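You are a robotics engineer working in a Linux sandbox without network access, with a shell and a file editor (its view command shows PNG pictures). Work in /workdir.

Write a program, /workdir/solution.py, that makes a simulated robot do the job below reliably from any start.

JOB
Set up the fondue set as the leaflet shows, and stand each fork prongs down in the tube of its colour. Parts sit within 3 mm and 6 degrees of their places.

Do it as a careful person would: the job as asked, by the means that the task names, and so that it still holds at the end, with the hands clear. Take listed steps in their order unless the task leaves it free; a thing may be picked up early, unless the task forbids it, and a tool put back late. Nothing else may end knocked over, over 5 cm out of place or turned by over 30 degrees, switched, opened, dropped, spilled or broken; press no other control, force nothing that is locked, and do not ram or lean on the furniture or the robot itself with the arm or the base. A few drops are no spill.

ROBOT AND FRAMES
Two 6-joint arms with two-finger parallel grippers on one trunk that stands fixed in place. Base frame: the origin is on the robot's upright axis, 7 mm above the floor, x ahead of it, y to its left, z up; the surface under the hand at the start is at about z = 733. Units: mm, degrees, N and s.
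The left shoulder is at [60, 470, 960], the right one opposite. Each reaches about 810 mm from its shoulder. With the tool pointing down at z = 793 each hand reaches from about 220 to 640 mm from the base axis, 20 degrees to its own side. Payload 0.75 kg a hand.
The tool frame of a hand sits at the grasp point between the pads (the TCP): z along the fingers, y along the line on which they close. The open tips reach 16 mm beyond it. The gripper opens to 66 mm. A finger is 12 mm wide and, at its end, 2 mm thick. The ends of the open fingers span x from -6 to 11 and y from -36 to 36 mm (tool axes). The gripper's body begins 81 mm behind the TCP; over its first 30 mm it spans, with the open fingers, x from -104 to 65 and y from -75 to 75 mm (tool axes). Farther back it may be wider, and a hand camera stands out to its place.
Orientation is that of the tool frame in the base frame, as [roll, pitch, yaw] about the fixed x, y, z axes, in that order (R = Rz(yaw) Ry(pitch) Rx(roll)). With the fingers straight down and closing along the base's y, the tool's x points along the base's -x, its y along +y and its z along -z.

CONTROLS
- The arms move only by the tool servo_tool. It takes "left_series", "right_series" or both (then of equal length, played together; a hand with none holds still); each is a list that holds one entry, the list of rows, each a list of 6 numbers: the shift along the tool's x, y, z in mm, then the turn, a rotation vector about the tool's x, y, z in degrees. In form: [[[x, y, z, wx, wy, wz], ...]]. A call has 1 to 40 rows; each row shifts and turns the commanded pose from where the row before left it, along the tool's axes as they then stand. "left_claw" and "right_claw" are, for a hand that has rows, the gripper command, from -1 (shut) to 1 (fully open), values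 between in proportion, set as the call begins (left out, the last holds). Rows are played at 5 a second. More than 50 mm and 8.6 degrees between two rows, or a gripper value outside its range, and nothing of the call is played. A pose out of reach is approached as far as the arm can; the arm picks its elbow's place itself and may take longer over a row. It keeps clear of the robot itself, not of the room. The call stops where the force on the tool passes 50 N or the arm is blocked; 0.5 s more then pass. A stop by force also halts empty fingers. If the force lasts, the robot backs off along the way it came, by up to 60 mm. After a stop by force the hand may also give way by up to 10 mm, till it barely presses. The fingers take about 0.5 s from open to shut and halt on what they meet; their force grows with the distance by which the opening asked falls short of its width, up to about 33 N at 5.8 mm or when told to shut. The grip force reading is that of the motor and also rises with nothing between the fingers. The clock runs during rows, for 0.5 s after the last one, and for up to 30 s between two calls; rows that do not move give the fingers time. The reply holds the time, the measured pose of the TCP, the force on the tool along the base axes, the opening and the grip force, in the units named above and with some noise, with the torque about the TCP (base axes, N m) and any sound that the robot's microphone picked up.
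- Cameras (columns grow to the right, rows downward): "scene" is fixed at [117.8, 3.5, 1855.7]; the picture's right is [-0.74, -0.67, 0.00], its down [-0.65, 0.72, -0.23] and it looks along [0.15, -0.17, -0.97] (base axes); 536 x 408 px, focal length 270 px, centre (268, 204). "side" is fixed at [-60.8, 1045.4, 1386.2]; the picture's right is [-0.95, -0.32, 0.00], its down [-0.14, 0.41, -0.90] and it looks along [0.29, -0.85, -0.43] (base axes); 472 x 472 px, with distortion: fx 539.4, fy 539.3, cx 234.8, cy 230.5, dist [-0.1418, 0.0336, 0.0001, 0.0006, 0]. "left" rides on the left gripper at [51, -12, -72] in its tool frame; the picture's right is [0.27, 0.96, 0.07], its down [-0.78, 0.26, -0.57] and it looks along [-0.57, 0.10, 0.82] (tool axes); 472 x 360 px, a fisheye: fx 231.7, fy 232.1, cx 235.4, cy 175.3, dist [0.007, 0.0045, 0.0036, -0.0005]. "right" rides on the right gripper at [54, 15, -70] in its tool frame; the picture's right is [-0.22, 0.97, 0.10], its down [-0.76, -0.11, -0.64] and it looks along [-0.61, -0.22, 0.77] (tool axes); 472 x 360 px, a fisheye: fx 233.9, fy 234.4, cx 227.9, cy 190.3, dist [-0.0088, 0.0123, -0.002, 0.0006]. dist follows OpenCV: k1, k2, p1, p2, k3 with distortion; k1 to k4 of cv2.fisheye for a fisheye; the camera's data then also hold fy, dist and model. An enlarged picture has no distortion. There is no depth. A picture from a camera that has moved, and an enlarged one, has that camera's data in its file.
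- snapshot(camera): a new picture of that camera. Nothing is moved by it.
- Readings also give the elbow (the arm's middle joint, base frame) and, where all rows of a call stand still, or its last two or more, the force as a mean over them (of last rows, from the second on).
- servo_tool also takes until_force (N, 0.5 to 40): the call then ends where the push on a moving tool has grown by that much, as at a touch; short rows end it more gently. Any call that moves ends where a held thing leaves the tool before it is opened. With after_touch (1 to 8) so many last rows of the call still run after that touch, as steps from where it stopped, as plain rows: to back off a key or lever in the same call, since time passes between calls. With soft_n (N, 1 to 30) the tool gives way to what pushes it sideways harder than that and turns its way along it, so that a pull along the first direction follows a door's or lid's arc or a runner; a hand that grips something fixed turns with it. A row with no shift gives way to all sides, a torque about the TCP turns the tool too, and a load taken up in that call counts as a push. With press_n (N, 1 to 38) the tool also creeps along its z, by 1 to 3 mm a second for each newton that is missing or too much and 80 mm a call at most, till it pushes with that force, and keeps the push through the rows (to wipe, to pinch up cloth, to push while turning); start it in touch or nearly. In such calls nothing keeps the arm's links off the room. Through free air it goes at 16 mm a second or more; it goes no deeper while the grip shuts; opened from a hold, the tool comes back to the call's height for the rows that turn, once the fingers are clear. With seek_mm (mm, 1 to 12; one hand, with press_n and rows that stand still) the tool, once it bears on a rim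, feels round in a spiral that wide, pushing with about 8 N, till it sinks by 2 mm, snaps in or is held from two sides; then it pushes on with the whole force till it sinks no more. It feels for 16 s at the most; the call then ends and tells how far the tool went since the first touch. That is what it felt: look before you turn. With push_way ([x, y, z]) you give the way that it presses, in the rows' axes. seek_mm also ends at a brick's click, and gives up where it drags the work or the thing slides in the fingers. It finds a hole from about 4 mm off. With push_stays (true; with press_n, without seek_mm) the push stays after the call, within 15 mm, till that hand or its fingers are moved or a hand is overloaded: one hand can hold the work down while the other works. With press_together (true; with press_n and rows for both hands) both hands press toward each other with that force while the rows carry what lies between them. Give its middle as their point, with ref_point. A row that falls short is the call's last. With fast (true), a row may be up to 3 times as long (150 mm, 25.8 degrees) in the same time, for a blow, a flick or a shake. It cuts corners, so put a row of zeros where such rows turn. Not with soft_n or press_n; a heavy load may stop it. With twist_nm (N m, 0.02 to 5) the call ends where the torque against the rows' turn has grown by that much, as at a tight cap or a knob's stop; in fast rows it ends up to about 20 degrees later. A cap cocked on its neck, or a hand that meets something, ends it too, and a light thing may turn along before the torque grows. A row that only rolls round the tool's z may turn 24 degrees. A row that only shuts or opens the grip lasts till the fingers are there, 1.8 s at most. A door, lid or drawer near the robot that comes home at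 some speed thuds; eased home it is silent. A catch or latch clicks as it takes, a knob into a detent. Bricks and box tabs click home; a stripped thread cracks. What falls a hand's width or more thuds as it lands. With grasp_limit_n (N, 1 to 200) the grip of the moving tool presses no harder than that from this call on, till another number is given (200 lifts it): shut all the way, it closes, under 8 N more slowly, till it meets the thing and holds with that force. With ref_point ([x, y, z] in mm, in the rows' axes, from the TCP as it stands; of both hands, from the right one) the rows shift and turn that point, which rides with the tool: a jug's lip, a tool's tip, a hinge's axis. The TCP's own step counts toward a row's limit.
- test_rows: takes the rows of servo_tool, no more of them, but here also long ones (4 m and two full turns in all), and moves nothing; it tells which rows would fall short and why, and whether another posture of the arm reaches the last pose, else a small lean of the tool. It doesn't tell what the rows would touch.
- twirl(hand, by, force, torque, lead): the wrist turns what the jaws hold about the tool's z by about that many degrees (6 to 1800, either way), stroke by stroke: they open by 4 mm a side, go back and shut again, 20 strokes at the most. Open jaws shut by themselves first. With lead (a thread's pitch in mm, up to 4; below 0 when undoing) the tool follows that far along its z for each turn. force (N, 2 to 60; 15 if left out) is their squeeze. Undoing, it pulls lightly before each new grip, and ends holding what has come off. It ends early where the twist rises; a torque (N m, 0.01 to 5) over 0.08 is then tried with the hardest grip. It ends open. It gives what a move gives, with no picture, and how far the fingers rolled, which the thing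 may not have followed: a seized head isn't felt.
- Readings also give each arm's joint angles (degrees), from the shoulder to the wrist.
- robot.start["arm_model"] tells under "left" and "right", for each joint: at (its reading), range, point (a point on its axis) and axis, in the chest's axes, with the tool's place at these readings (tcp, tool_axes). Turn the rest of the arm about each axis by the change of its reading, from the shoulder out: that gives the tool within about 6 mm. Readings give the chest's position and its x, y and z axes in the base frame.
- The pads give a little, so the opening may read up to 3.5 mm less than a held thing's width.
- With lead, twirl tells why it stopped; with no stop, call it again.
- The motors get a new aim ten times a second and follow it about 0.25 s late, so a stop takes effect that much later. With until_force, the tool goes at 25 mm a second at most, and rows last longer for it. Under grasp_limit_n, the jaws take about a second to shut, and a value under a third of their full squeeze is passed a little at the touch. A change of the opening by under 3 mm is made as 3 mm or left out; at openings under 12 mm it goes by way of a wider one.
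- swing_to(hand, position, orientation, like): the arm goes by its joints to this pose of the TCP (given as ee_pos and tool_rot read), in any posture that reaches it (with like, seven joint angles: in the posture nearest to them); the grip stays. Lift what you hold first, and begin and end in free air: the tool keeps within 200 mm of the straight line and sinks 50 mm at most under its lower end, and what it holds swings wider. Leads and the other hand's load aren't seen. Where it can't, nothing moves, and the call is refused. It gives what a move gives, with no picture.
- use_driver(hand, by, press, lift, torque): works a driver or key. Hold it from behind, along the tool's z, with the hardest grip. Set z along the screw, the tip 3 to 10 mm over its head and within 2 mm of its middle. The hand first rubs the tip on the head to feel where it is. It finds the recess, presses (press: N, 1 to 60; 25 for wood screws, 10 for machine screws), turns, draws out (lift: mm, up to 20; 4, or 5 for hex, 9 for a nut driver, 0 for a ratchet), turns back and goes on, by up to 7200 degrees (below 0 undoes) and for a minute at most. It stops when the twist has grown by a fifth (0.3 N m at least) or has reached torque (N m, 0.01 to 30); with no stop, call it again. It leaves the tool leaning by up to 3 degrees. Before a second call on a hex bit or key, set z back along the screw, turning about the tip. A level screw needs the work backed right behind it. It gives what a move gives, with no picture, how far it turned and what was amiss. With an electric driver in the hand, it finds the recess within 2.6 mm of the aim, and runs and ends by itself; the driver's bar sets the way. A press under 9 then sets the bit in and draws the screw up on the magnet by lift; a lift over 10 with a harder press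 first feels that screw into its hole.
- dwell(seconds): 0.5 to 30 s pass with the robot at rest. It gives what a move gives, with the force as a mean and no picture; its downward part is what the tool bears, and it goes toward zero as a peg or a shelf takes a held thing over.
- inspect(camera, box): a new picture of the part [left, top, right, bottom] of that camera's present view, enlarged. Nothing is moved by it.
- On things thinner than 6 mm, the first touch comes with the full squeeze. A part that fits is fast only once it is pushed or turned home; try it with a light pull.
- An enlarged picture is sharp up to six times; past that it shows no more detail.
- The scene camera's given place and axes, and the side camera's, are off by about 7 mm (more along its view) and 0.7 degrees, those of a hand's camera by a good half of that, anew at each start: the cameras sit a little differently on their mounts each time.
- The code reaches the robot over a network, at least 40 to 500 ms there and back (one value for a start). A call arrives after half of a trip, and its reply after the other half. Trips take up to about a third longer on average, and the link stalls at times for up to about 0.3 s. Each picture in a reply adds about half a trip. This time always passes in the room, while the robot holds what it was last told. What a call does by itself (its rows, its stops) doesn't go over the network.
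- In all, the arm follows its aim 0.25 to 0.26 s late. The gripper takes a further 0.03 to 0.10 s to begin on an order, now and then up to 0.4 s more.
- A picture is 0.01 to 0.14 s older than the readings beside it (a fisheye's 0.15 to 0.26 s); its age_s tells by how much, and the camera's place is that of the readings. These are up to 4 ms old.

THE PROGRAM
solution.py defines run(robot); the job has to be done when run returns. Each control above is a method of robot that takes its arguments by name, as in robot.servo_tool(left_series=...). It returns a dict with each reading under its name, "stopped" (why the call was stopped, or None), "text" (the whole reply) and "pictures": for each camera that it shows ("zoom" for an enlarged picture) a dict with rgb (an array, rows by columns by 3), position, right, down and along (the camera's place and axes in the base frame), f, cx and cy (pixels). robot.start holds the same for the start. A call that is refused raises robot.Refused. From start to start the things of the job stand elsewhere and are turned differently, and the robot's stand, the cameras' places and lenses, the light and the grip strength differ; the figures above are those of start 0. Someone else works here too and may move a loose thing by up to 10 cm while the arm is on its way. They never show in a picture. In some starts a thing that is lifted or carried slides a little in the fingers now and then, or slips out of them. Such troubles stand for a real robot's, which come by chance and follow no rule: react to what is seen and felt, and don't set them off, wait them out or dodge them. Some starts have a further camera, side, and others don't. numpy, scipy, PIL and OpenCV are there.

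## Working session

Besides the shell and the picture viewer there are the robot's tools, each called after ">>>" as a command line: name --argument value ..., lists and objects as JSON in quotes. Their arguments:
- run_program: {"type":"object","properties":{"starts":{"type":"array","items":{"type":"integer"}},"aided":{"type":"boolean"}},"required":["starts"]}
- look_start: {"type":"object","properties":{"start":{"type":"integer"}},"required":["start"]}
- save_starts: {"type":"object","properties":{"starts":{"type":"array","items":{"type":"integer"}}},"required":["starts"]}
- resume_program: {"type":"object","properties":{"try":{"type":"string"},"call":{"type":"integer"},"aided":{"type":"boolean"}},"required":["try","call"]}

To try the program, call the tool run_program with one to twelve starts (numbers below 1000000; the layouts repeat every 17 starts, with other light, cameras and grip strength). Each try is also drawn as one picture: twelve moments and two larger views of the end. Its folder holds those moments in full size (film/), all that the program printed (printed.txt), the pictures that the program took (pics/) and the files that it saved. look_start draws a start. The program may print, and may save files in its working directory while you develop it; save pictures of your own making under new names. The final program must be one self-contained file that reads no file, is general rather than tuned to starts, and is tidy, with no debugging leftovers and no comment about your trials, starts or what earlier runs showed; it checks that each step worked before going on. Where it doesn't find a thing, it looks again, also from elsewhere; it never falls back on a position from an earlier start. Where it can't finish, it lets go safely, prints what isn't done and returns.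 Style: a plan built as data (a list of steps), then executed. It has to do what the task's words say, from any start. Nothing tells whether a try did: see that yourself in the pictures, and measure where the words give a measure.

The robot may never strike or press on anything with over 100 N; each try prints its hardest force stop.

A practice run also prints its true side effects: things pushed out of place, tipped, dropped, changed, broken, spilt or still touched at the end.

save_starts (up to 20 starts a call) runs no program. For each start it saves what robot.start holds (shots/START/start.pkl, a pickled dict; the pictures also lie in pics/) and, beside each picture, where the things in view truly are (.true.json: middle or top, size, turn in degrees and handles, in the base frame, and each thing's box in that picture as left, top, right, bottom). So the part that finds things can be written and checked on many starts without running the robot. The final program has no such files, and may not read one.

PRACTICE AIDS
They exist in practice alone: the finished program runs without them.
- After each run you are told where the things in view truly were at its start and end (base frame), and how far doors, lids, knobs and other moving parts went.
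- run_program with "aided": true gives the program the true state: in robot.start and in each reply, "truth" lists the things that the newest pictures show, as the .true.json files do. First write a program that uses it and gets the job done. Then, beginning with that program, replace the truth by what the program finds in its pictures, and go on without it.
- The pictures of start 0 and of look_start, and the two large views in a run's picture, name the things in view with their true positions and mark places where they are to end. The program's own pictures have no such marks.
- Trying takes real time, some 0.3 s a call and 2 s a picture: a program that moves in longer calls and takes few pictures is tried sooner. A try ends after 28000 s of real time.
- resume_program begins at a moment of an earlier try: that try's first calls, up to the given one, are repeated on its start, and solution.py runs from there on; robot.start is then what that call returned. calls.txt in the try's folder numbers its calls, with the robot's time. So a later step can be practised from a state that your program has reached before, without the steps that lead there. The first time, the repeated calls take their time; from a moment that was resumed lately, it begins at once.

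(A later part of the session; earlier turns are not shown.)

```bash
cd /workdir && ls && wc -l src/*.py && cat src/a_geo.py src/b_shape.py src/c_parts.py
```

```text
__pycache__
build.sh
calib1.py
calib2.py
calib3.py
calib4.py
calib5.py
calib6.py
calib7.py
dev.py
dev_tail.py
devtools.py
exp1.py
exp2.py
exp_head.py
fing.py
fing2.py
fric.py
grip0.py
leaf.py
montage.py
ortho0.py
pics
runs
shapes_dev.py
shots
solution.py
src
start0
t2.py
t_col.py
t_plan.py
t_top.py
tab.py
truth.py
v
x_keep.py
  120 src/a_geo.py
  182 src/b_shape.py
  122 src/c_parts.py
  223 src/d_view.py
   94 src/e_belief.py
  102 src/f_top.py
  238 src/g_arm.py
  198 src/h_world.py
  214 src/i_plan.py
  170 src/j_work.py
   31 src/k_main.py
 1694 total
"""Sets up the fondue set as its leaflet shows and stands the forks in their tubes.

Every part is a small solid model. The edges of these models are fitted to the pictures, and one
filter keeps the poses of the parts together with the errors of the cameras and of the arms.
"""

import functools
import itertools
import math
from dataclasses import dataclass, field

import cv2
import numpy as np
from scipy.spatial.transform import Rotation

# ---------------------------------------------------------------------------
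# Poses: 4 x 4 matrices, millimetres and degrees
# ---------------------------------------------------------------------------

UP = np.array([0.0, 0.0, 1.0])


def pose(position=(0, 0, 0), rotation=None):
    result = np.eye(4)
    result[:3, 3] = position
    if rotation is not None:
        result[:3, :3] = rotation
    return result


def turn(axis, degrees):
    """A rotation about the x (0), y (1) or z (2) axis, as a pose."""
    c, s = math.cos(math.radians(degrees)), math.sin(math.radians(degrees))
    i, j = (axis + 1) % 3, (axis + 2) % 3
    result = np.eye(4)
    result[i, i], result[i, j], result[j, i], result[j, j] = c, -s, s, c
    return result


def shift(x=0.0, y=0.0, z=0.0):
    return pose((x, y, z))


def flat(x, y, z, yaw):
    return shift(x, y, z) @ turn(2, yaw)


def inverse(t):
    return pose(-t[:3, :3].T @ t[:3, 3], t[:3, :3].T)


def apply(t, points):
    return np.asarray(points, float) @ t[:3, :3].T + t[:3, 3]


def from_rotvec(degrees):
    return cv2.Rodrigues(np.radians(np.asarray(degrees, float)))[0]


def to_rotvec(rotation):
    return np.degrees(Rotation.from_matrix(rotation[:3, :3]).as_rotvec())


def step(vector):
    """The pose given by a shift and a rotation vector."""
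    return pose(vector[:3], from_rotvec(vector[3:]))


def unstep(t):
    return np.r_[t[:3, 3], to_rotvec(t)]


def adjoint(t):
    """Carries a small step along the axes of t into the frame in which t is given."""
    result = np.zeros((6, 6))
    result[:3, :3] = result[3:, 3:] = t[:3, :3]
    result[:3, 3:] = np.radians(np.cross(t[:3, 3], t[:3, :3].T).T)
    return result


def loose(sigma, about=np.eye(4)):
    """The covariance of a pose that may be off by these amounts along and round the axes of about."""
    root = adjoint(about) * np.asarray(sigma, float)
    return root @ root.T


def yaw_of(t):
    return math.degrees(math.atan2(t[1, 0], t[0, 0]))


def tilt_of(t):
    return math.degrees(math.acos(np.clip(t[2, 2], -1, 1)))


def wrap(degrees, period=360.0):
    return (degrees + period / 2) % period - period / 2


def unit(vectors):
    vectors = np.asarray(vectors, float)
    return vectors / np.maximum(np.linalg.norm(vectors, axis=-1, keepdims=True), 1e-9)


def norm(vector):
    return float(np.linalg.norm(vector))


def blend(a, b, share):
    """The pose that lies this share of the straight way from a to b."""
    rotation = a[:3, :3] @ from_rotvec(share * to_rotvec(a[:3, :3].T @ b[:3, :3]))
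    return pose(a[:3, 3] + share * (b[:3, 3] - a[:3, 3]), rotation)


def gap(a, b):
    """Distance and angle between two poses."""
    return norm(a[:3, 3] - b[:3, 3]), norm(to_rotvec(a[:3, :3].T @ b[:3, :3]))


def polar(radius, degrees, z=0.0):
    return shift(radius * math.cos(math.radians(degrees)), radius * math.sin(math.radians(degrees)), z)


# ---------------------------------------------------------------------------
# Shapes: solids, and the edges by which a camera sees them
# ---------------------------------------------------------------------------

def spread(length, spacing, least=2):
    count = int(np.clip(length / spacing, least, 160))
    return (np.arange(count) + 0.5) / count


class Round:
    """A cylinder or cone along the z of its frame, with an optional bore."""

    def __init__(self, at, z0, z1, r0, r1=None, bore=0.0, edges="top bottom flank bore"):
        self.at, self.back = at, inverse(at)
        self.z0, self.z1, self.r0, self.r1 = z0, z1, r0, r0 if r1 is None else r1
        self.bore, self.edges = bore, edges.split()
        self.middle = apply(at, [0, 0, (z0 + z1) / 2])
        self.radius = math.hypot((z1 - z0) / 2, max(self.r0, self.r1))
        self.corners = apply(at, [[x, y, z] for z, r in ((z0, r0), (z1, self.r1)) for x in (-r, r) for y in (-r, r)])

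    def outline(self, eye, spacing):
        eye = apply(self.back, eye)
        circles = {"top": (self.z1, self.r1), "bottom": (self.z0, self.r0), "bore": (self.z1, self.bore)}
        found = []
        for name, (z, r) in circles.items():
            if name in self.edges and r > 0:
                a = 2 * np.pi * spread(2 * np.pi * r, spacing, 8)
                found.append((np.c_[r * np.cos(a), r * np.sin(a), np.full_like(a, z)],
                              np.c_[-np.sin(a), np.cos(a), 0 * a]))
        away = math.hypot(eye[0], eye[1])
        level = self.r0 + (self.r1 - self.r0) * (eye[2] - self.z0) / (self.z1 - self.z0)
        if "flank" in self.edges and abs(level) < 0.95 * away:
            for sign in (-1, 1):
                a = math.atan2(eye[1], eye[0]) + sign * math.acos(level / away)
                low = np.array([self.r0 * math.cos(a), self.r0 * math.sin(a), self.z0])
                high = np.array([self.r1 * math.cos(a), self.r1 * math.sin(a), self.z1])
                share = spread(self.z1 - self.z0, spacing)[:, None]
                found.append((low + share * (high - low), np.tile(unit(high - low), (len(share), 1))))
        return [(apply(self.at, p), t @ self.at[:3, :3].T) for p, t in found]

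    def hides(self, points, eye, margin):
        start = apply(self.back, points)
        ray = apply(self.back, eye) - start
        rise = np.where(np.abs(ray[:, 2]) < 1e-6, 1e-6, ray[:, 2])
        low, high = (self.z0 - margin - start[:, 2]) / rise, (self.z1 + margin - start[:, 2]) / rise
        enter, leave = np.maximum(np.minimum(low, high), 0), np.minimum(np.maximum(low, high), 1)
        nearest = -(start[:, :2] * ray[:, :2]).sum(1) / np.maximum((ray[:, :2] ** 2).sum(1), 1e-9)
        probes = start + np.stack([enter, leave, np.clip(nearest, enter, leave)])[..., None] * ray
        r = np.hypot(probes[..., 0], probes[..., 1])
        wall = self.r0 + (self.r1 - self.r0) * (probes[..., 2] - self.z0) / (self.z1 - self.z0)
        hit = (enter < leave) & (r < wall + margin).any(0)
        return hit & (r[:2].max(0) > self.bore - margin) if self.bore else hit

    def distance(self, points):
        p = apply(self.back, points)
        r = np.hypot(p[..., 0], p[..., 1])
        share = np.clip((p[..., 2] - self.z0) / (self.z1 - self.z0), 0, 1)
        across = r - (self.r0 + (self.r1 - self.r0) * share)
        if self.bore:
            across = np.maximum(across, self.bore - r)
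        along = np.maximum(self.z0 - p[..., 2], p[..., 2] - self.z1)
        return np.hypot(np.maximum(across, 0), np.maximum(along, 0)) + np.minimum(np.maximum(across, along), 0)


class Block:
    """A box between two corners; with a fillet, only its silhouette counts as an edge."""

    def __init__(self, low, high, at=np.eye(4), fillet=0.0, edges=True):
        self.at = at @ pose(np.add(low, high) / 2)
        self.back, self.half = inverse(self.at), np.subtract(high, low) / 2
        self.fillet, self.edges = fillet, edges
        self.middle, self.radius = self.at[:3, 3], norm(self.half)
        self.corners = apply(at, list(itertools.product(*zip(low, high))))

    def outline(self, eye, spacing):
        eye, core, found = apply(self.back, eye), self.half - self.fillet, []
        for k, si, sj in itertools.product(range(3) if self.edges else (), (-1, 1), (-1, 1)):
            i, j = (k + 1) % 3, (k + 2) % 3
            faces = int(si * eye[i] > self.half[i]) + int(sj * eye[j] > self.half[j])
            if faces == 0 or (faces == 2 and self.fillet):
                continue
            corner, tangent = np.zeros(3), np.eye(3)[k]
            corner[i], corner[j] = si * core[i], sj * core[j]
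            outward = unit(np.cross(tangent, eye - corner))
            corner += self.fillet * outward * np.sign(si * outward[i] + sj * outward[j])
            along = (2 * spread(2 * core[k], spacing) - 1)[:, None] * core[k]
            found.append((apply(self.at, corner + along * tangent), np.tile(self.at[:3, k], (len(along), 1))))
        return found

    def hides(self, points, eye, margin):
        start = apply(self.back, points)
        ray = apply(self.back, eye) - start
        ray = np.where(np.abs(ray) < 1e-6, 1e-6, ray)
        half = self.half + (margin if margin > 0 else margin - 0.35 * self.fillet)
        low, high = (-half - start) / ray, (half - start) / ray
        enter, leave = np.minimum(low, high).max(1), np.maximum(low, high).min(1)
        return (np.maximum(enter, 0) < np.minimum(leave, 1)) & bool(half.min() > 0)

    def distance(self, points):
        d = np.abs(apply(self.back, points)) - self.half
        return np.linalg.norm(np.maximum(d, 0), axis=-1) + np.minimum(d.max(-1), 0)


class Wedge:
    """The solid between two rectangles, each given as (z, x from, x to, y from, y to)."""

    def __init__(self, first, second, edges=()):
        self.corners = np.array([[x, y, z] for z, x0, x1, y0, y1 in (first, second)
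                                 for x, y in ((x0, y0), (x1, y0), (x1, y1), (x0, y1))], float)
        self.edges = edges
        self.middle = self.corners.mean(0)
        self.radius = np.linalg.norm(self.corners - self.middle, axis=1).max()
        a, b, c = self.corners[[[0, 1, 2, 3, 0, 4], [1, 2, 3, 0, 1, 5], [4, 5, 6, 7, 2, 6]]]
        normals = unit(np.cross(b - a, c - a))
        self.normals = normals * np.sign(((a - self.middle) * normals).sum(1, keepdims=True))
        self.levels = (self.normals * a).sum(1)

    def outline(self, eye, spacing):
        found = []
        for a, b in (self.corners[list(edge)] for edge in self.edges):
            share = spread(norm(b - a), spacing)[:, None]
            found.append((a + share * (b - a), np.tile(unit(b - a), (len(share), 1))))
        return found

    def hides(self, points, eye, margin):
        room = self.levels + margin - points @ self.normals.T
        speed = (eye - points) @ self.normals.T
        reach = room / np.where(np.abs(speed) < 1e-6, 1e-6, speed)
        enter, leave = np.where(speed <= -1e-6, reach, 0).max(1), np.where(speed > -1e-6, reach, 1).min(1)
        return np.maximum(enter, 0) < np.minimum(leave, 1)

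    def distance(self, points):
        return (points @ self.normals.T - self.levels).max(-1)

    def surface(self, spacing):
        found = []
        for face in ((0, 1, 5, 4), (1, 2, 6, 5), (2, 3, 7, 6), (3, 0, 4, 7), (0, 1, 2, 3), (4, 5, 6, 7)):
            a, b, c, d = self.corners[list(face)]
            for share in np.linspace(0, 1, round(norm(d - a) / spacing) + 2):
                first, last = a + share * (d - a), b + share * (c - b)
                found.append(np.linspace(first, last, round(norm(last - first) / spacing) + 2))
        return thin_out(np.vstack(found), 0.5 * spacing)


def thin_out(points, cell):
    return points[np.unique(np.round(points / cell), axis=0, return_index=True)[1]]


class Shape:
    def __init__(self, *solids):
        self.solids = solids
        self.middle = np.average([s.middle for s in solids], 0, [s.radius ** 2 for s in solids])
        self.corners = np.vstack([s.corners for s in solids])
        self.radius = max(norm(s.middle - self.middle) + s.radius for s in solids)

    def outline(self, eye, spacing):
        """Points on the edges, their tangents, and the number of the edge of each point."""
        found = [edge for solid in self.solids for edge in solid.outline(eye, spacing)]
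        numbers = np.concatenate([np.full(len(p), k) for k, (p, _) in enumerate(found)])
        return np.vstack([p for p, _ in found]), np.vstack([t for _, t in found]), numbers

    def hides(self, points, eye, margin=-0.25):
        """Which points the shape, grown by the margin, hides from the eye."""
        hidden = np.zeros(len(points), bool)
        rays = unit(points - eye)
        for solid in self.solids:
            to_solid = solid.middle - eye
            near = to_solid @ to_solid - (rays @ to_solid) ** 2 < (solid.radius + 2 * abs(margin)) ** 2
            near &= ~hidden
            if near.any():
                hidden[near] = solid.hides(points[near], eye, margin)
        return hidden

    def distance(self, points):
        return np.min([solid.distance(points) for solid in self.solids], 0)

    def surface(self, spacing):
        """Points on all edges and flanks."""
        eyes = self.middle + 5000 * np.array([[1, 0.1, 0.3], [-0.1, 1, -0.3], [-1, -0.1, -0.3], [0.1, -1, 0.3]])
        return thin_out(np.vstack([self.outline(eye, spacing)[0] for eye in eyes]), 0.5 * spacing)


# ---------------------------------------------------------------------------
# The parts of the set: their shapes, and the ways to grip them
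# ---------------------------------------------------------------------------

HERE = np.eye(4)
FINGER_TIP, FINGER_MIDDLE, FINGER_HALF = 16.0, 3.0, 5.7
WIDEST = 66.0


@dataclass
class Grasp:
    """The tool's pose in the part's frame, the width gripped, and the opening that passes over it."""
    at: np.ndarray
    width: float
    opening: float
    cost: float


def pinches(point, closing, down, width, opening, depth, leans, cost=0.0):
    """Grasps of a point that lean from the direction down, with the finger tips so deep beyond it."""
    found = []
    for y, lean in itertools.product((unit(closing), -unit(closing)), leans):
        slant = math.radians(min(abs(lean), 35))
        inset = (depth - FINGER_HALF * math.sin(slant)) / math.cos(slant)
        frame = pose(point, np.c_[np.cross(y, down), y, down])
        at = frame @ turn(1, lean) @ shift(-FINGER_MIDDLE, 0, inset - FINGER_TIP)
        found.append(Grasp(at, width, opening, cost + (lean / 40) ** 2))
    return found


def all_round(grasps, angles):
    return [Grasp(turn(2, a) @ g.at, g.width, g.opening, g.cost) for a in angles for g in grasps]


@dataclass
class Kind:
    name: str
    shape: Shape
    rests: tuple = (HERE,)      # the poses in which it lies on a table
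    period: float = 360.0       # the turn about its z that leaves it as it was
    mass: float = 0.0
    level: bool = True          # whether it is carried without being tipped
    anchor: tuple = (0, 0, 0)   # the point by which it is searched for
    grasps: list = field(default_factory=list)

    def __post_init__(self):
        self.points = self.shape.surface(5.0)
        self.grips = np.array([grasp.at for grasp in self.grasps])
        self.turns = np.array([turn(2, angle) for angle in np.arange(0, 360, self.period or 15)])


def burner_handle(z):
    return (Block((-2.8, -50.3, z - 1.5), (2.8, -34, z + 1.5), fillet=0.01),
            Block((-5.7, -88, z - 5.1), (5.7, -50.3, z + 5.1), fillet=2))


X_AXIS, Y_AXIS = np.eye(3)[:2]
LEANS = (-40, -30, -20, -10, 0, 10, 20, 30, 40)
SEAT = shift(-45, 0, 15)
SOCKETS = [SEAT @ polar(66, angle) for angle in (90, 210, 330)]
TUBES = [shift(112, y, 15) for y in (-66, -22, 22, 66)]
BLOCK_HOLES = [shift(x, 0, 5) for x in (-42, 0, 42)]
POT_HANDLE = shift(-70, 0, 48.2) @ turn(1, -84.1)

SLAB = Kind("slab", Shape(
    Block((-140, -90, 0), (140, 90, 15)),
    Round(SEAT, 0, 6.3, 39, bore=35, edges="bore"), Round(SEAT, 6.3, 8, 39, bore=36.5, edges="top bore"),
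    *[Round(at, 0, 23.9, 10, bore=6.3, edges="bore flank") for at in SOCKETS],
    *[Round(at, 23.9, 25, 10, bore=7.5, edges="top bore") for at in SOCKETS],
    *[Round(at, 0, 58, 7.8, bore=4.8, edges="flank") for at in TUBES],
    *[Round(at, 58, 70, 9.2, bore=4.8, edges="bottom flank bore") for at in TUBES],
    *[Round(at, 70, 72, 9.2, bore=7, edges="top bore") for at in TUBES]))

CUP = Kind("burner cup", Shape(
    Round(HERE, 1, 22, 34, bore=31.1), Round(HERE, 0, 2, 33, edges=""), *burner_handle(14.4)),
    mass=0.08, grasps=pinches((0, -64, 14.4), X_AXIS, -UP, 11.4, 26, 9, LEANS)
    + all_round(pinches((32, 0, 17), X_AXIS, -UP, 4, 18, 6, LEANS, 1.0), range(-30, 211, 30)))

TIN = Kind("fuel tin", Shape(Round(HERE, 0, 28, 29.5), Round(HERE, 27, 28, 27.3, edges="top")),
           period=0, mass=0.08, grasps=pinches((0, 0, 25), Y_AXIS, -UP, 59, WIDEST, 4.5, LEANS))

COVER = Kind("burner cover", Shape(
    Round(HERE, 0, 15, 34, bore=13), *[Round(polar(22, a), 14, 15, 3.35, edges="top") for a in range(0, 360, 45)],
    *burner_handle(9.5)),
    mass=0.06, grasps=pinches((0, -64, 9.5), X_AXIS, -UP, 11.4, 26, 7.5, LEANS)
    + all_round(pinches((22.8, 0, 13), X_AXIS, -UP, 22, 33, 4, LEANS, 2.0), range(-45, 226, 45)))

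LEG = Kind("stove leg", Shape(
    Round(HERE, 0, 80, 6), Round(HERE, 80, 87, 3.4, edges="flank"), Round(HERE, 87, 89, 3.4, 1.3, edges="top flank")),
    rests=(HERE, shift(z=6) @ turn(1, 90) @ shift(z=-44)), period=0, mass=0.06, level=False,
    grasps=pinches((0, 0, 68), Y_AXIS, -UP, 12, 26, 7, (-65, -50, -40, -30, -20, 20, 30, 40, 50, 65)))

RING = Kind("iron ring", Shape(
    Round(HERE, 0, 5, 78, bore=50), *[Round(polar(66, a), 4, 5, 4, edges="top") for a in (90, 210, 330)]),
    period=120, mass=0.4,
    grasps=all_round(pinches((64, 0, 2.5), X_AXIS, -UP, 28, 44, 10, LEANS)
                     + pinches((64, 0, 2.5), X_AXIS, -UP, 28, 44, 1.7, LEANS, 1.5), (-10, 10, 30, 50, 70)))

POT = Kind("caquelon", Shape(
    Round(HERE, 0, 28, 56, 70, edges="bottom flank top"), Round(HERE, 28, 62, 70, 72, bore=69, edges="top bore flank"),
    Round(POT_HANDLE, 0, 19.7, 5.5, edges="flank"), Round(POT_HANDLE, 19.7, 79, 8.6)),
    mass=0.45, grasps=all_round(pinches((70, 0, 52), X_AXIS, -UP, 3, 24, 10, LEANS), range(-135, 136, 15)))

FORK = Kind("fork", Shape(
    Block((-6, -6, 180), (6, 6, 205), fillet=2), Block((-6, -6, 125), (6, 6, 180), fillet=2),
    Round(HERE, 40, 125, 2, edges="flank"), Round(HERE, 0, 40, 3.5, edges="")),
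    rests=(shift(z=6) @ turn(1, -90) @ shift(z=-102.5),), period=90, mass=0.02, level=False, anchor=(0, 0, 192.5),
    grasps=pinches((0, 0, 158), Y_AXIS, -X_AXIS, 12, 24, 4.3, (-45, -35, -25, -12, 0, 12, 25, 35, 45)))

BLOCK = Kind("leg block", Shape(Block((-62, -26, 0), (62, 26, 25))), period=180)

REST = Kind("wooden rest", Shape(
    Block((-40, -75, 0), (-30, 75, 12)), Block((30, -75, 0), (40, 75, 12)), Block((-30, -7, 0), (30, 7, 5))),
    period=180)

LEAFLET = Kind("leaflet", Shape(Block((-210, 0, -2), (210, 297, 0), turn(0, 62), fillet=0.01),
                                Block((59, 13, 0), (166, 82, 0.1), turn(0, 62), fillet=0.01)))

# The forks' caps and the tubes' collars against grey, as logarithms: red over green, and yellow over blue.
COLOURS = {"red": (0.74, 0.5), "yellow": (0.04, 0.76), "green": (-0.45, 0.12), "blue": (-0.29, -0.52)}
```

```bash
cd /workdir && cat src/g_arm.py src/j_work.py src/k_main.py
```

```text
# ---------------------------------------------------------------------------
# The arms: kinematics, the shape of a hand, and moves that allow for soft joints
# ---------------------------------------------------------------------------

UPPER_ARM, UPPER_BEND, FOREARM, WRIST = 305.8, 11.27, 300.0, 199.7
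JOINT_AXES = (2, 1, 1, 2, 1, 2)
JOINT_LIMITS = np.array([[-130, -65, 28, -160, 12, -166], [130, 66, 160, 160, 118, 166]])
JOINT_COMFORT = np.array([[-70, -35, 55, -70, 35, -115], [70, 52, 135, 70, 95, 115]])
STIFFNESS = np.array([80, 80, 80, 10, 10, 10]) * math.pi / 180      # N m per degree


def chain(q):
    """The frames of the six joints and of the tool, from the shoulder."""
    links = (turn(2, q[0]), turn(1, q[1] + UPPER_BEND), shift(z=UPPER_ARM) @ turn(1, q[2] - UPPER_BEND),
             shift(z=FOREARM) @ turn(2, q[3]), turn(1, q[4]), turn(2, q[5]), shift(z=WRIST))
    return list(itertools.accumulate(links, np.matmul))


def solve(tools):
    """Joint angles for tool poses given from the shoulder; out of reach, the elbow is straight."""
    wrist = tools[..., :3, 3] - WRIST * tools[..., :3, 2]
    heading, out = np.arctan2(wrist[..., 1], wrist[..., 0]), np.hypot(wrist[..., 0], wrist[..., 1])
    cosine = np.clip(((wrist ** 2).sum(-1) - UPPER_ARM ** 2 - FOREARM ** 2) / (2 * UPPER_ARM * FOREARM), -1, 1)
    elbow = np.arccos(cosine)
    lean = np.arctan2(out, wrist[..., 2]) - np.arctan2(FOREARM * np.sin(elbow), UPPER_ARM + FOREARM * cosine)
    ahead = np.stack([np.cos(heading), np.sin(heading), 0 * heading], -1)
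    c, s = np.cos(lean + elbow)[..., None], np.sin(lean + elbow)[..., None]
    m = np.stack([c * ahead - s * UP, np.cross(UP, ahead), s * ahead + c * UP], -2) @ tools[..., :3, :3]
    q = [heading, lean, elbow, np.arctan2(m[..., 1, 2], m[..., 0, 2]), np.arccos(np.clip(m[..., 2, 2], -1, 1)),
         np.arctan2(m[..., 2, 1], -m[..., 2, 0])]
    return np.degrees(np.stack(q, -1)) + [0, -UPPER_BEND, UPPER_BEND, 0, 0, 0]


def strain(q, slack=0.0):
    """Zero in easy postures, 4 for each joint at its limit, and infinite beyond that and the slack."""
    over = np.maximum((q[..., None, :] - JOINT_COMFORT) / (JOINT_LIMITS - JOINT_COMFORT), 0).max(-2)
    allowed = ((q >= JOINT_LIMITS[0] - slack) & (q <= JOINT_LIMITS[1] + slack)).all(-1)
    return np.where(allowed, 4 * (over ** 2).sum(-1), np.inf)


HAND_BODY = (Wedge((-76, -22, 35, -75, 75), (-101, -22, 35, -75, 75)),
             Wedge((-101, -36, 30, -30, 30), (-150, -32, 30, -30, 30)),
             Wedge((-81, -110, -36, -28, 28), (-140, -110, -36, -28, 28)),
             Wedge((-62, 35, 68, -30, 30), (-105, 35, 72, -30, 30)))
ARM_RADIUS = 45.0
HAND = Shape(*HAND_BODY, Round(HERE, -WRIST - 30, -150, ARM_RADIUS))
LINK = Shape(Round(HERE, -FOREARM - 40, 0, ARM_RADIUS))
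MOUNT = Shape(Block((-300, -640, 770), (184, 640, 836)), *[Round(shift(60, y), 836, 1000, 80) for y in (-470, 470)])


def finger_wedges(opening, tip, root, edges=()):
    """The two fingers between a section at their tip and one further back."""
    return [Wedge(*[(z, x0, x1, sign * (opening / 2 + y0), sign * (opening / 2 + y1))
                    for z, x0, x1, y0, y1 in (tip, root)], edges) for sign in (-1, 1)]


def seen_fingers(opening):
    """The fingers' ends as the camera on the same hand sees their edges."""
    return Shape(*finger_wedges(opening, (14.94, -1.24, 8.81, -0.16, 1.48), (-30, -18, 17.5, 4.54, 21.6),
                                ((0, 4), (1, 5), (2, 6), (0, 1))))


@functools.lru_cache(None)
def whole_fingers(opening):
    middle = (-30, -18, 21, 3.5, 21.6)
    return Shape(*finger_wedges(opening, (FINGER_TIP, -2.7, 8.7, 0, 1.8), middle),
                 *finger_wedges(opening, middle, (-76, -25, 30, 4, 25)))


@functools.lru_cache(None)
def hand_points(opening):
    """Points on a hand, each with the room that it should be given."""
    solids = whole_fingers(opening).solids
    points = np.vstack([solid.surface(7 if solid in solids[:2] else 17) for solid in solids + HAND_BODY])
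    return points, np.clip(0.15 * (FINGER_TIP - 8 - points[:, 2]), 0, 6)


class Lost(Exception):
    """What a hand held has left it."""


class Trouble(Exception):
    """A step didn't go as planned."""


class Arm:
    """One arm. As a frame, it is the tool's pose by the joint readings and their believed offsets."""

    def __init__(self, robot, belief, side):
        self.robot, self.belief, self.side = robot, belief, side
        self.sign = 1 if side == "left" else -1
        self.shoulder = shift(60, 470 * self.sign, 960)
        self.base = Frame(belief, None, self.shoulder, loose((8, 8, 2.5, 0.15, 0.15, 0.15)))
        self.offsets = belief.allot(6)
        belief.fade(self.offsets, np.diag([1.2, 0.5, 0.5, 3, 3, 3.5]) ** 2)
        self.wobble = loose((0.25, 0.25, 0.25, 0.08, 0.08, 0.08))
        self.hand = Frame(belief, self, HERE, self.wobble)
        self.joints, self.opening, self.claw, self.held, self.mass = np.zeros(6), WIDEST, WIDEST, None, 0.0
        self.note(robot.start)
        self.lens = robot.start["pictures"][side]
        mount = inverse(self.shoulder @ chain(self.joints)[-1]) @ camera_pose(self.lens)
        self.camera = Frame(belief, self.hand, mount, loose((3, 3, 5, 0.5, 0.5, 0.5)))
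        self.command, self.slack, self.residue = self.joints.copy(), np.zeros(6), np.zeros(6)
        self.parked = False

    def note(self, reply):
        """Takes the readings out of a reply."""
        rotation = Rotation.from_euler("xyz", reply[self.side + "_tool_rot"], degrees=True).as_matrix()
        self.note_tool(pose(reply[self.side + "_ee_pos"], rotation))
        self.opening = reply[self.side + "_opening"]

    def note_tool(self, tool):
        joints = solve(inverse(self.shoulder) @ tool)
        self.belief.fade(self.hand.index, self.wobble, math.exp(-norm(joints - self.joints) / 20))
        self.joints = joints

    def frames(self):
        return self.base.pose @ np.array(chain(self.joints + self.belief.mean[self.offsets]))

    @property
    def pose(self):
        return self.frames()[-1]

    def slopes(self):
        slopes = self.base.slopes()
        slopes[:, self.offsets] = np.transpose([adjoint(f)[:, 3 + k] for f, k in zip(self.frames(), JOINT_AXES)])
        return slopes

    def joints_for(self, tools):
        """The readings at which the hand truly has these poses."""
        return solve(inverse(self.base.pose) @ tools @ inverse(self.hand.local)) - self.belief.mean[self.offsets]

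    def tool_at(self, joints):
        return self.base.pose @ chain(joints + self.belief.mean[self.offsets])[-1] @ self.hand.local

    def links_at(self, tools):
        """Points along the middle of the forearm and the wrist, for these poses of the hand."""
        heading, lean = np.radians(self.joints_for(tools)[..., :2] + [0, UPPER_BEND]).T
        elbows = self.shoulder[:3, 3] + UPPER_ARM * np.c_[np.sin(lean) * np.cos(heading),
                                                          np.sin(lean) * np.sin(heading), np.cos(lean)]
        wrists = tools[:, :3, 3] - WRIST * tools[:, :3, 2]
        return np.concatenate([np.linspace(elbows, wrists, 10, axis=1), (wrists + 35 * tools[:, :3, 2])[:, None]], 1)

    def body(self):
        """The fingers, the hand and the forearm, as shapes with their poses."""
        return [(whole_fingers(round(self.opening)), self.hand.pose), (HAND, self.hand.pose), (LINK, self.frames()[3])]

    def fisheye(self, points):
        """The pixels of the hand's camera at which points of the base frame show."""
        seen = apply(inverse(self.camera.pose), points)
        angle = np.arctan2(np.hypot(seen[:, 0], seen[:, 1]), seen[:, 2])
        return unit(seen[:, :2]) * angle[:, None] * self.lens["f"] + [self.lens["cx"], self.lens["cy"]]

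    def lag(self, q, slack):
        """How far the command stands ahead of the joints, by their weight, their friction and the load."""
        frames = chain(q)
        weight = 0.0081 * math.hypot(*frames[2][:2, 3]) + 0.0108 * math.hypot(*frames[4][:2, 3]) + 0.15
        lag = [0, -0.15 - 0.19 * weight, -0.33, 0, 0, 0] + slack * [0.14, 0.47 + 0.072 * weight, 0.43, 0.14, 0.14, 0.12]
        if self.held and self.mass:
            middle = apply(frames[-1] @ self.held.local, self.held.shape.middle)
            levers = [np.cross(middle - f[:3, 3], UP) @ f[:3, k] for f, k in zip(frames, JOINT_AXES)]
            lag += self.mass * 0.00981 * np.array(levers) / STIFFNESS
        return lag

    def swing(self, tool):
        """Goes by the joints to a pose as the readings give it."""
        q = solve(inverse(self.shoulder) @ tool)
        like = np.insert(q * [-self.sign, 1, 1, -self.sign, 1, -self.sign], 2, 0)
        angles = Rotation.from_matrix(tool[:3, :3]).as_euler("xyz", degrees=True)
        before = self.joints
        self.note(self.robot.swing_to(hand=self.side, position=tool[:3, 3].tolist(), orientation=angles.tolist(),
                                      like=like.tolist()))
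        self.command, self.slack = q, np.sign(q - before)
        self.residue = q - self.joints - self.lag(self.joints, self.slack)

    def play(self, commands, **options):
        """Sends joint commands as rows; a long step between two of them is split."""
        tools = [chain(self.command)[-1]]
        for before, after in zip([self.command, *commands], commands):
            distance, angle = gap(tools[-1], chain(after)[-1])
            count = int(max(distance / 45, angle / 7.5)) + 1
            tools += [chain(q)[-1] for q in np.linspace(before, after, count + 1)[1:]]
        rows = [unstep(inverse(a) @ b).tolist() for a, b in zip(tools, tools[1:])]
        options[self.side + "_claw"] = 2 * self.claw / WIDEST - 1
        for first in range(0, len(rows), 40):
            reply = self.robot.servo_tool(**{self.side + "_series": [rows[first:first + 40]]}, **options)
            self.note(reply)
            if reply["stopped"]:
                self.command = self.joints + self.lag(self.joints, 0 * self.slack)
                self.slack, self.residue = np.zeros(6), np.zeros(6)
                raise Trouble(f"the {self.side} arm was stopped ({reply['stopped']})")
        self.command = commands[-1]

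    def follow(self, path, free=True):
        """Moves through joint readings. A move in free air also teaches the lag that is left over."""
        commands, self.parked = [], False
        for before, after in zip([self.joints, *path], path):
            slack = self.slack + np.clip((np.abs(after - before) - 0.015) / 0.04, 0, 1) * (np.sign(after - before)
                                                                                           - self.slack)
            if not commands and np.abs(slack - self.slack)[:3].max() > 1:
                commands.append(before + self.lag(before, slack) + self.residue)
            self.slack = slack
            commands.append(after + self.lag(after, slack) + self.residue)
        self.play(commands + commands[-1:])
        if free:
            self.residue = self.command - self.joints - self.lag(self.joints, self.slack)

    def straight(self, tool, pace=12.0, free=True):
        """Moves the hand straight to a pose, by about so many millimetres a row."""
        start = self.hand.pose
        distance, angle = gap(start, tool)
        shares = eased(int(max(distance / pace, angle / 3)) + 1)
        path = self.joints_for(np.array([blend(start, tool, share) for share in shares]))
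        if np.isinf(strain(path, 7)).any():
            raise Trouble(f"the {self.side} arm can't go straight there")
        self.follow(path, free)

    def settle(self, tool, tolerance=0.5, pace=12.0, rounds=4):
        """Moves to a pose in free air and corrects until the hand is within the tolerance."""
        for _ in range(rounds):
            distance, angle = gap(self.hand.pose, tool)
            if distance < tolerance and angle < 0.6 * tolerance:
                break
            self.straight(tool, pace)

    def grip(self, opening, rows=3, **options):
        self.claw = float(np.clip(opening, 0, WIDEST))
        self.play([self.command] * rows, **options)


def eased(count):
    """Shares of a way, one for each row, that begin and end gently."""
    if count < 3:
        return np.arange(1, count + 1) / count
    speeds = np.minimum(np.minimum(np.arange(count + 2), np.arange(count + 2)[::-1]) + 0.6, 2.6)
    return np.cumsum(speeds) / speeds.sum()


# ---------------------------------------------------------------------------
# Skills: calibrating, picking, placing and checking
# ---------------------------------------------------------------------------

@dataclass
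class Step:
    """One part and its place: a point of the thing that takes it, and a turn against the slab."""
    text: str
    parts: list             # any loose one of these serves
    onto: Thing
    place: np.ndarray
    depth: float            # how far the part sinks into, or over, what takes it


class Worker:
    def __init__(self, robot):
        self.robot, self.world = robot, World(robot)
        self.planner = Planner(self.world)

    @staticmethod
    def parking(arm):
        return flat(230, 680 * arm.sign, 1080, 50 * arm.sign) @ turn(1, 180)

    def travel(self, arm, tool):
        arm.follow(self.planner.route(arm, tool))

    def park(self, *arms):
        for arm in arms:
            if not arm.parked:
                self.travel(arm, self.parking(arm))
                arm.parked = True

    def other(self, arm):
        return next(other for other in self.world.arms if other is not arm)

    def begin(self):
        """Moves the arms out of the overhead camera's view and finds the things."""
        for arm in self.world.arms:
            arm.swing(self.parking(arm))
            arm.parked = True
        shot = self.world.top_shot()
        self.world.survey(shot)
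        self.planner.mark_ground()
        return shot

    def calibrate(self, arm):
        """Learns how the camera sits from the fingers, and the errors of the joints from views of the slab."""
        world, seen_from = self.world, []
        points = apply(world.slab.pose, SLAB.points)
        self.park(self.other(arm))
        for number in range(3):
            views = self.planner.viewpoints(arm, points[::20], (170, 230, 300), seen_from, world.slab)
            self.travel(arm, views[0])
            seen_from.append(arm.joints)
            if number == 0:
                self.find_mount(arm)
            world.look(arm, points, [(world.slab, None)], 1)

    def find_mount(self, arm):
        shot = self.world.enlarge(arm, np.add([-110, -110, 110, 110], [236, 180] * 2))
        sighting = Sighting(shot.image, seen_fingers(arm.opening))
        fit = sighting.fit(shot.back @ arm.hand.pose, self.world.belief.doubt(arm.hand, arm.camera))
        if fit.score > SEEN:
            self.world.absorb(shot, arm.hand, fit)
        return fit

    def near(self, thing, point, reach=110):
        points = apply(thing.pose, thing.kind.points)
        return points[np.linalg.norm(points - point, axis=1) < reach]

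    def pick(self, thing, move):
        world, arm, grasp = self.world, move.arm, move.grasp

        def above(height):
            return shift(z=height) @ thing.pose @ move.spin @ grasp.at

        self.park(self.other(arm))
        arm.claw = grasp.opening
        self.travel(arm, above(HOVER))
        for height in (HOVER, 10):
            if height < HOVER:
                arm.settle(above(height), 1.5, rounds=2)
            watched = [(thing.parent, world.nudge(thing.parent))] if thing.parent is world.block else []
            if thing not in world.look(arm, self.near(thing, above(0)[:3, 3]), watched + [(thing, world.nudge(thing))]):
                raise Trouble(f"the {thing.name} isn't where it was")
        arm.settle(above(3), 0.8, 5, 2)
        arm.settle(above(0), 0.6, 5, 2)
        arm.grip(0)
        if not -4.5 < arm.opening - grasp.width < 3:
            raise Trouble(f"the fingers didn't close on the {thing.name}")
        local = inverse(arm.hand.pose) @ thing.pose @ move.spin
        doubt = adjoint(inverse(move.spin)) @ world.belief.doubt(thing, arm.hand) @ adjoint(inverse(move.spin)).T
        local[1, 3] -= (local @ grasp.at)[1, 3]
        thing.put(arm.hand, local, doubt + loose((0.4, 0.6, 0.4, 1, 0.5, 1), grasp.at @ shift(z=10)))
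        arm.held, arm.mass, thing.seated = thing, thing.kind.mass, False
        residue = arm.residue
        arm.straight(shift(z=HOVER) @ arm.hand.pose, 8)
        self.weigh(arm, residue)
        self.look_in_hand(arm)

    @staticmethod
    def weigh(arm, residue):
        """Puts what lifting has added to the lag down to the load's mass."""
        before, arm.mass = arm.lag(arm.joints, arm.slack), arm.mass + 1
        slope = arm.lag(arm.joints, arm.slack) - before
        arm.mass = max(arm.mass - 1 + slope @ (arm.residue - residue) / (slope @ slope + 4), 0)
        arm.residue = arm.command - arm.joints - arm.lag(arm.joints, arm.slack)

    @staticmethod
    def slide(arm):
        """The covariance of a slide in the fingers."""
        return loose((3, 0.4, 3, 3, 5, 1.5), inverse(arm.held.local) @ shift(z=10))

    def look_in_hand(self, arm):
        thing = arm.held
        if thing not in self.world.look(arm, self.near(thing, arm.hand.pose[:3, 3]), [(thing, self.slide(arm))]):
            raise Trouble(f"the {thing.name} doesn't sit in the hand as it should")

    def put(self, arm, target, depth, onto=()):
        """Brings the held thing down to a place, given by a function as the belief improves, and lets go."""
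        world, thing = self.world, arm.held

        def above(height):
            return shift(z=height) @ target() @ inverse(thing.local)

        self.travel(arm, above(depth + 25))
        for height in (depth + 14, depth + 4) if onto else (8,):
            arm.settle(above(height), 1.5, rounds=2)
            points = self.near(thing, arm.hand.pose[:3, 3], 160)
            world.look(arm, np.vstack([points, points - (height + 10) * UP]) if onto else points,
                       [(other, world.nudge(other, 2, 1)) for other in onto] + [(thing, self.slide(arm))])
        arm.settle(above(depth + 2), 0.5, 5)
        height = depth + 2
        while height > 0:
            height = max(height - (8 if height > depth else 15), 0)
            arm.straight(above(height), 4, free=False)
            if (thing.pose - target())[2, 3] > height + 3.5:
                raise Trouble(f"the {thing.name} doesn't go into its place")
        mass, arm.mass = arm.mass, 0.0
        arm.straight(above(-1.5), 4, free=False)
        self.let_go(arm, onto[-1] if onto else world.table)

    def let_go(self, arm, onto):
        thing = arm.held
        place = thing.pose
        arm.held, arm.mass = None, 0.0
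        arm.grip(min(arm.opening + 14, WIDEST))
        spin = 2 if thing.kind.period else 0
        thing.put(onto, inverse(onto.pose) @ place, loose((1, 1, 1, 1, 1, spin)))
        arm.straight(shift(z=HOVER) @ arm.hand.pose, 10)

    def target_of(self, step):
        return pose((step.onto.pose @ step.place)[:3, 3], (self.world.slab.pose @ step.place)[:3, :3])

    def install(self, step):
        world = self.world
        thing = next(part for part in step.parts if not part.seated)
        while True:
            move = self.planner.move_for(thing, self.target_of(step), step.depth + 25)
            self.pick(thing, move)
            if move.final:
                break
            self.put(move.arm, lambda: move.target, 0)
            world.look(move.arm, self.near(thing, move.arm.hand.pose[:3, 3]), [(thing, world.nudge(thing))])
        spin = min(thing.kind.turns, key=lambda spin: gap(self.target_of(step) @ spin, move.target)[1])
        self.put(move.arm, lambda: self.target_of(step) @ spin, step.depth, list(dict.fromkeys([world.slab, step.onto])))
        thing.seated = True
        world.look(move.arm, self.near(thing, move.arm.hand.pose[:3, 3], 200), [(world.slab, None), (thing, world.nudge(thing))])


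# ---------------------------------------------------------------------------
# The plan, and carrying it out
# ---------------------------------------------------------------------------

def make_plan(world, tubes):
    """The steps of the leaflet. Sockets and tubes are filled from the far side to the near one."""
    def farness(place):
        return -norm((world.slab.pose @ place)[:2, 3] - world.arms[0].shoulder[:2, 3])

    return [
        Step("set the burner cup in its seat", [world.cup], world.slab, SEAT @ turn(2, -15), 8),
        Step("put the fuel tin in the cup", [world.tin], world.cup, shift(z=2), 20),
        Step("put the cover on the burner", [world.cover], world.cup, flat(0, 0, 22, 15), 8),
        *[Step("stand a leg in a socket", world.legs, world.slab, socket, 25) for socket in sorted(SOCKETS, key=farness)],
        Step("set the iron ring on the legs", [world.ring], world.slab, SEAT @ shift(z=80), 9),
        Step("set the caquelon on the ring", [world.pot], world.ring, shift(z=5), 5),
        *[Step(f"stand the {fork.name} in its tube", [fork], world.slab, tubes[fork.colour], 72)
          for fork in sorted(world.forks, key=lambda fork: farness(tubes[fork.colour]))],
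    ]


def run(robot):
    worker = Worker(robot)
    shot = worker.begin()
    for arm in worker.world.arms[::-1]:
        worker.calibrate(arm)
    for step in make_plan(worker.world, worker.world.tube_colours(shot)):
        worker.install(step)
    worker.park(*worker.world.arms)
```

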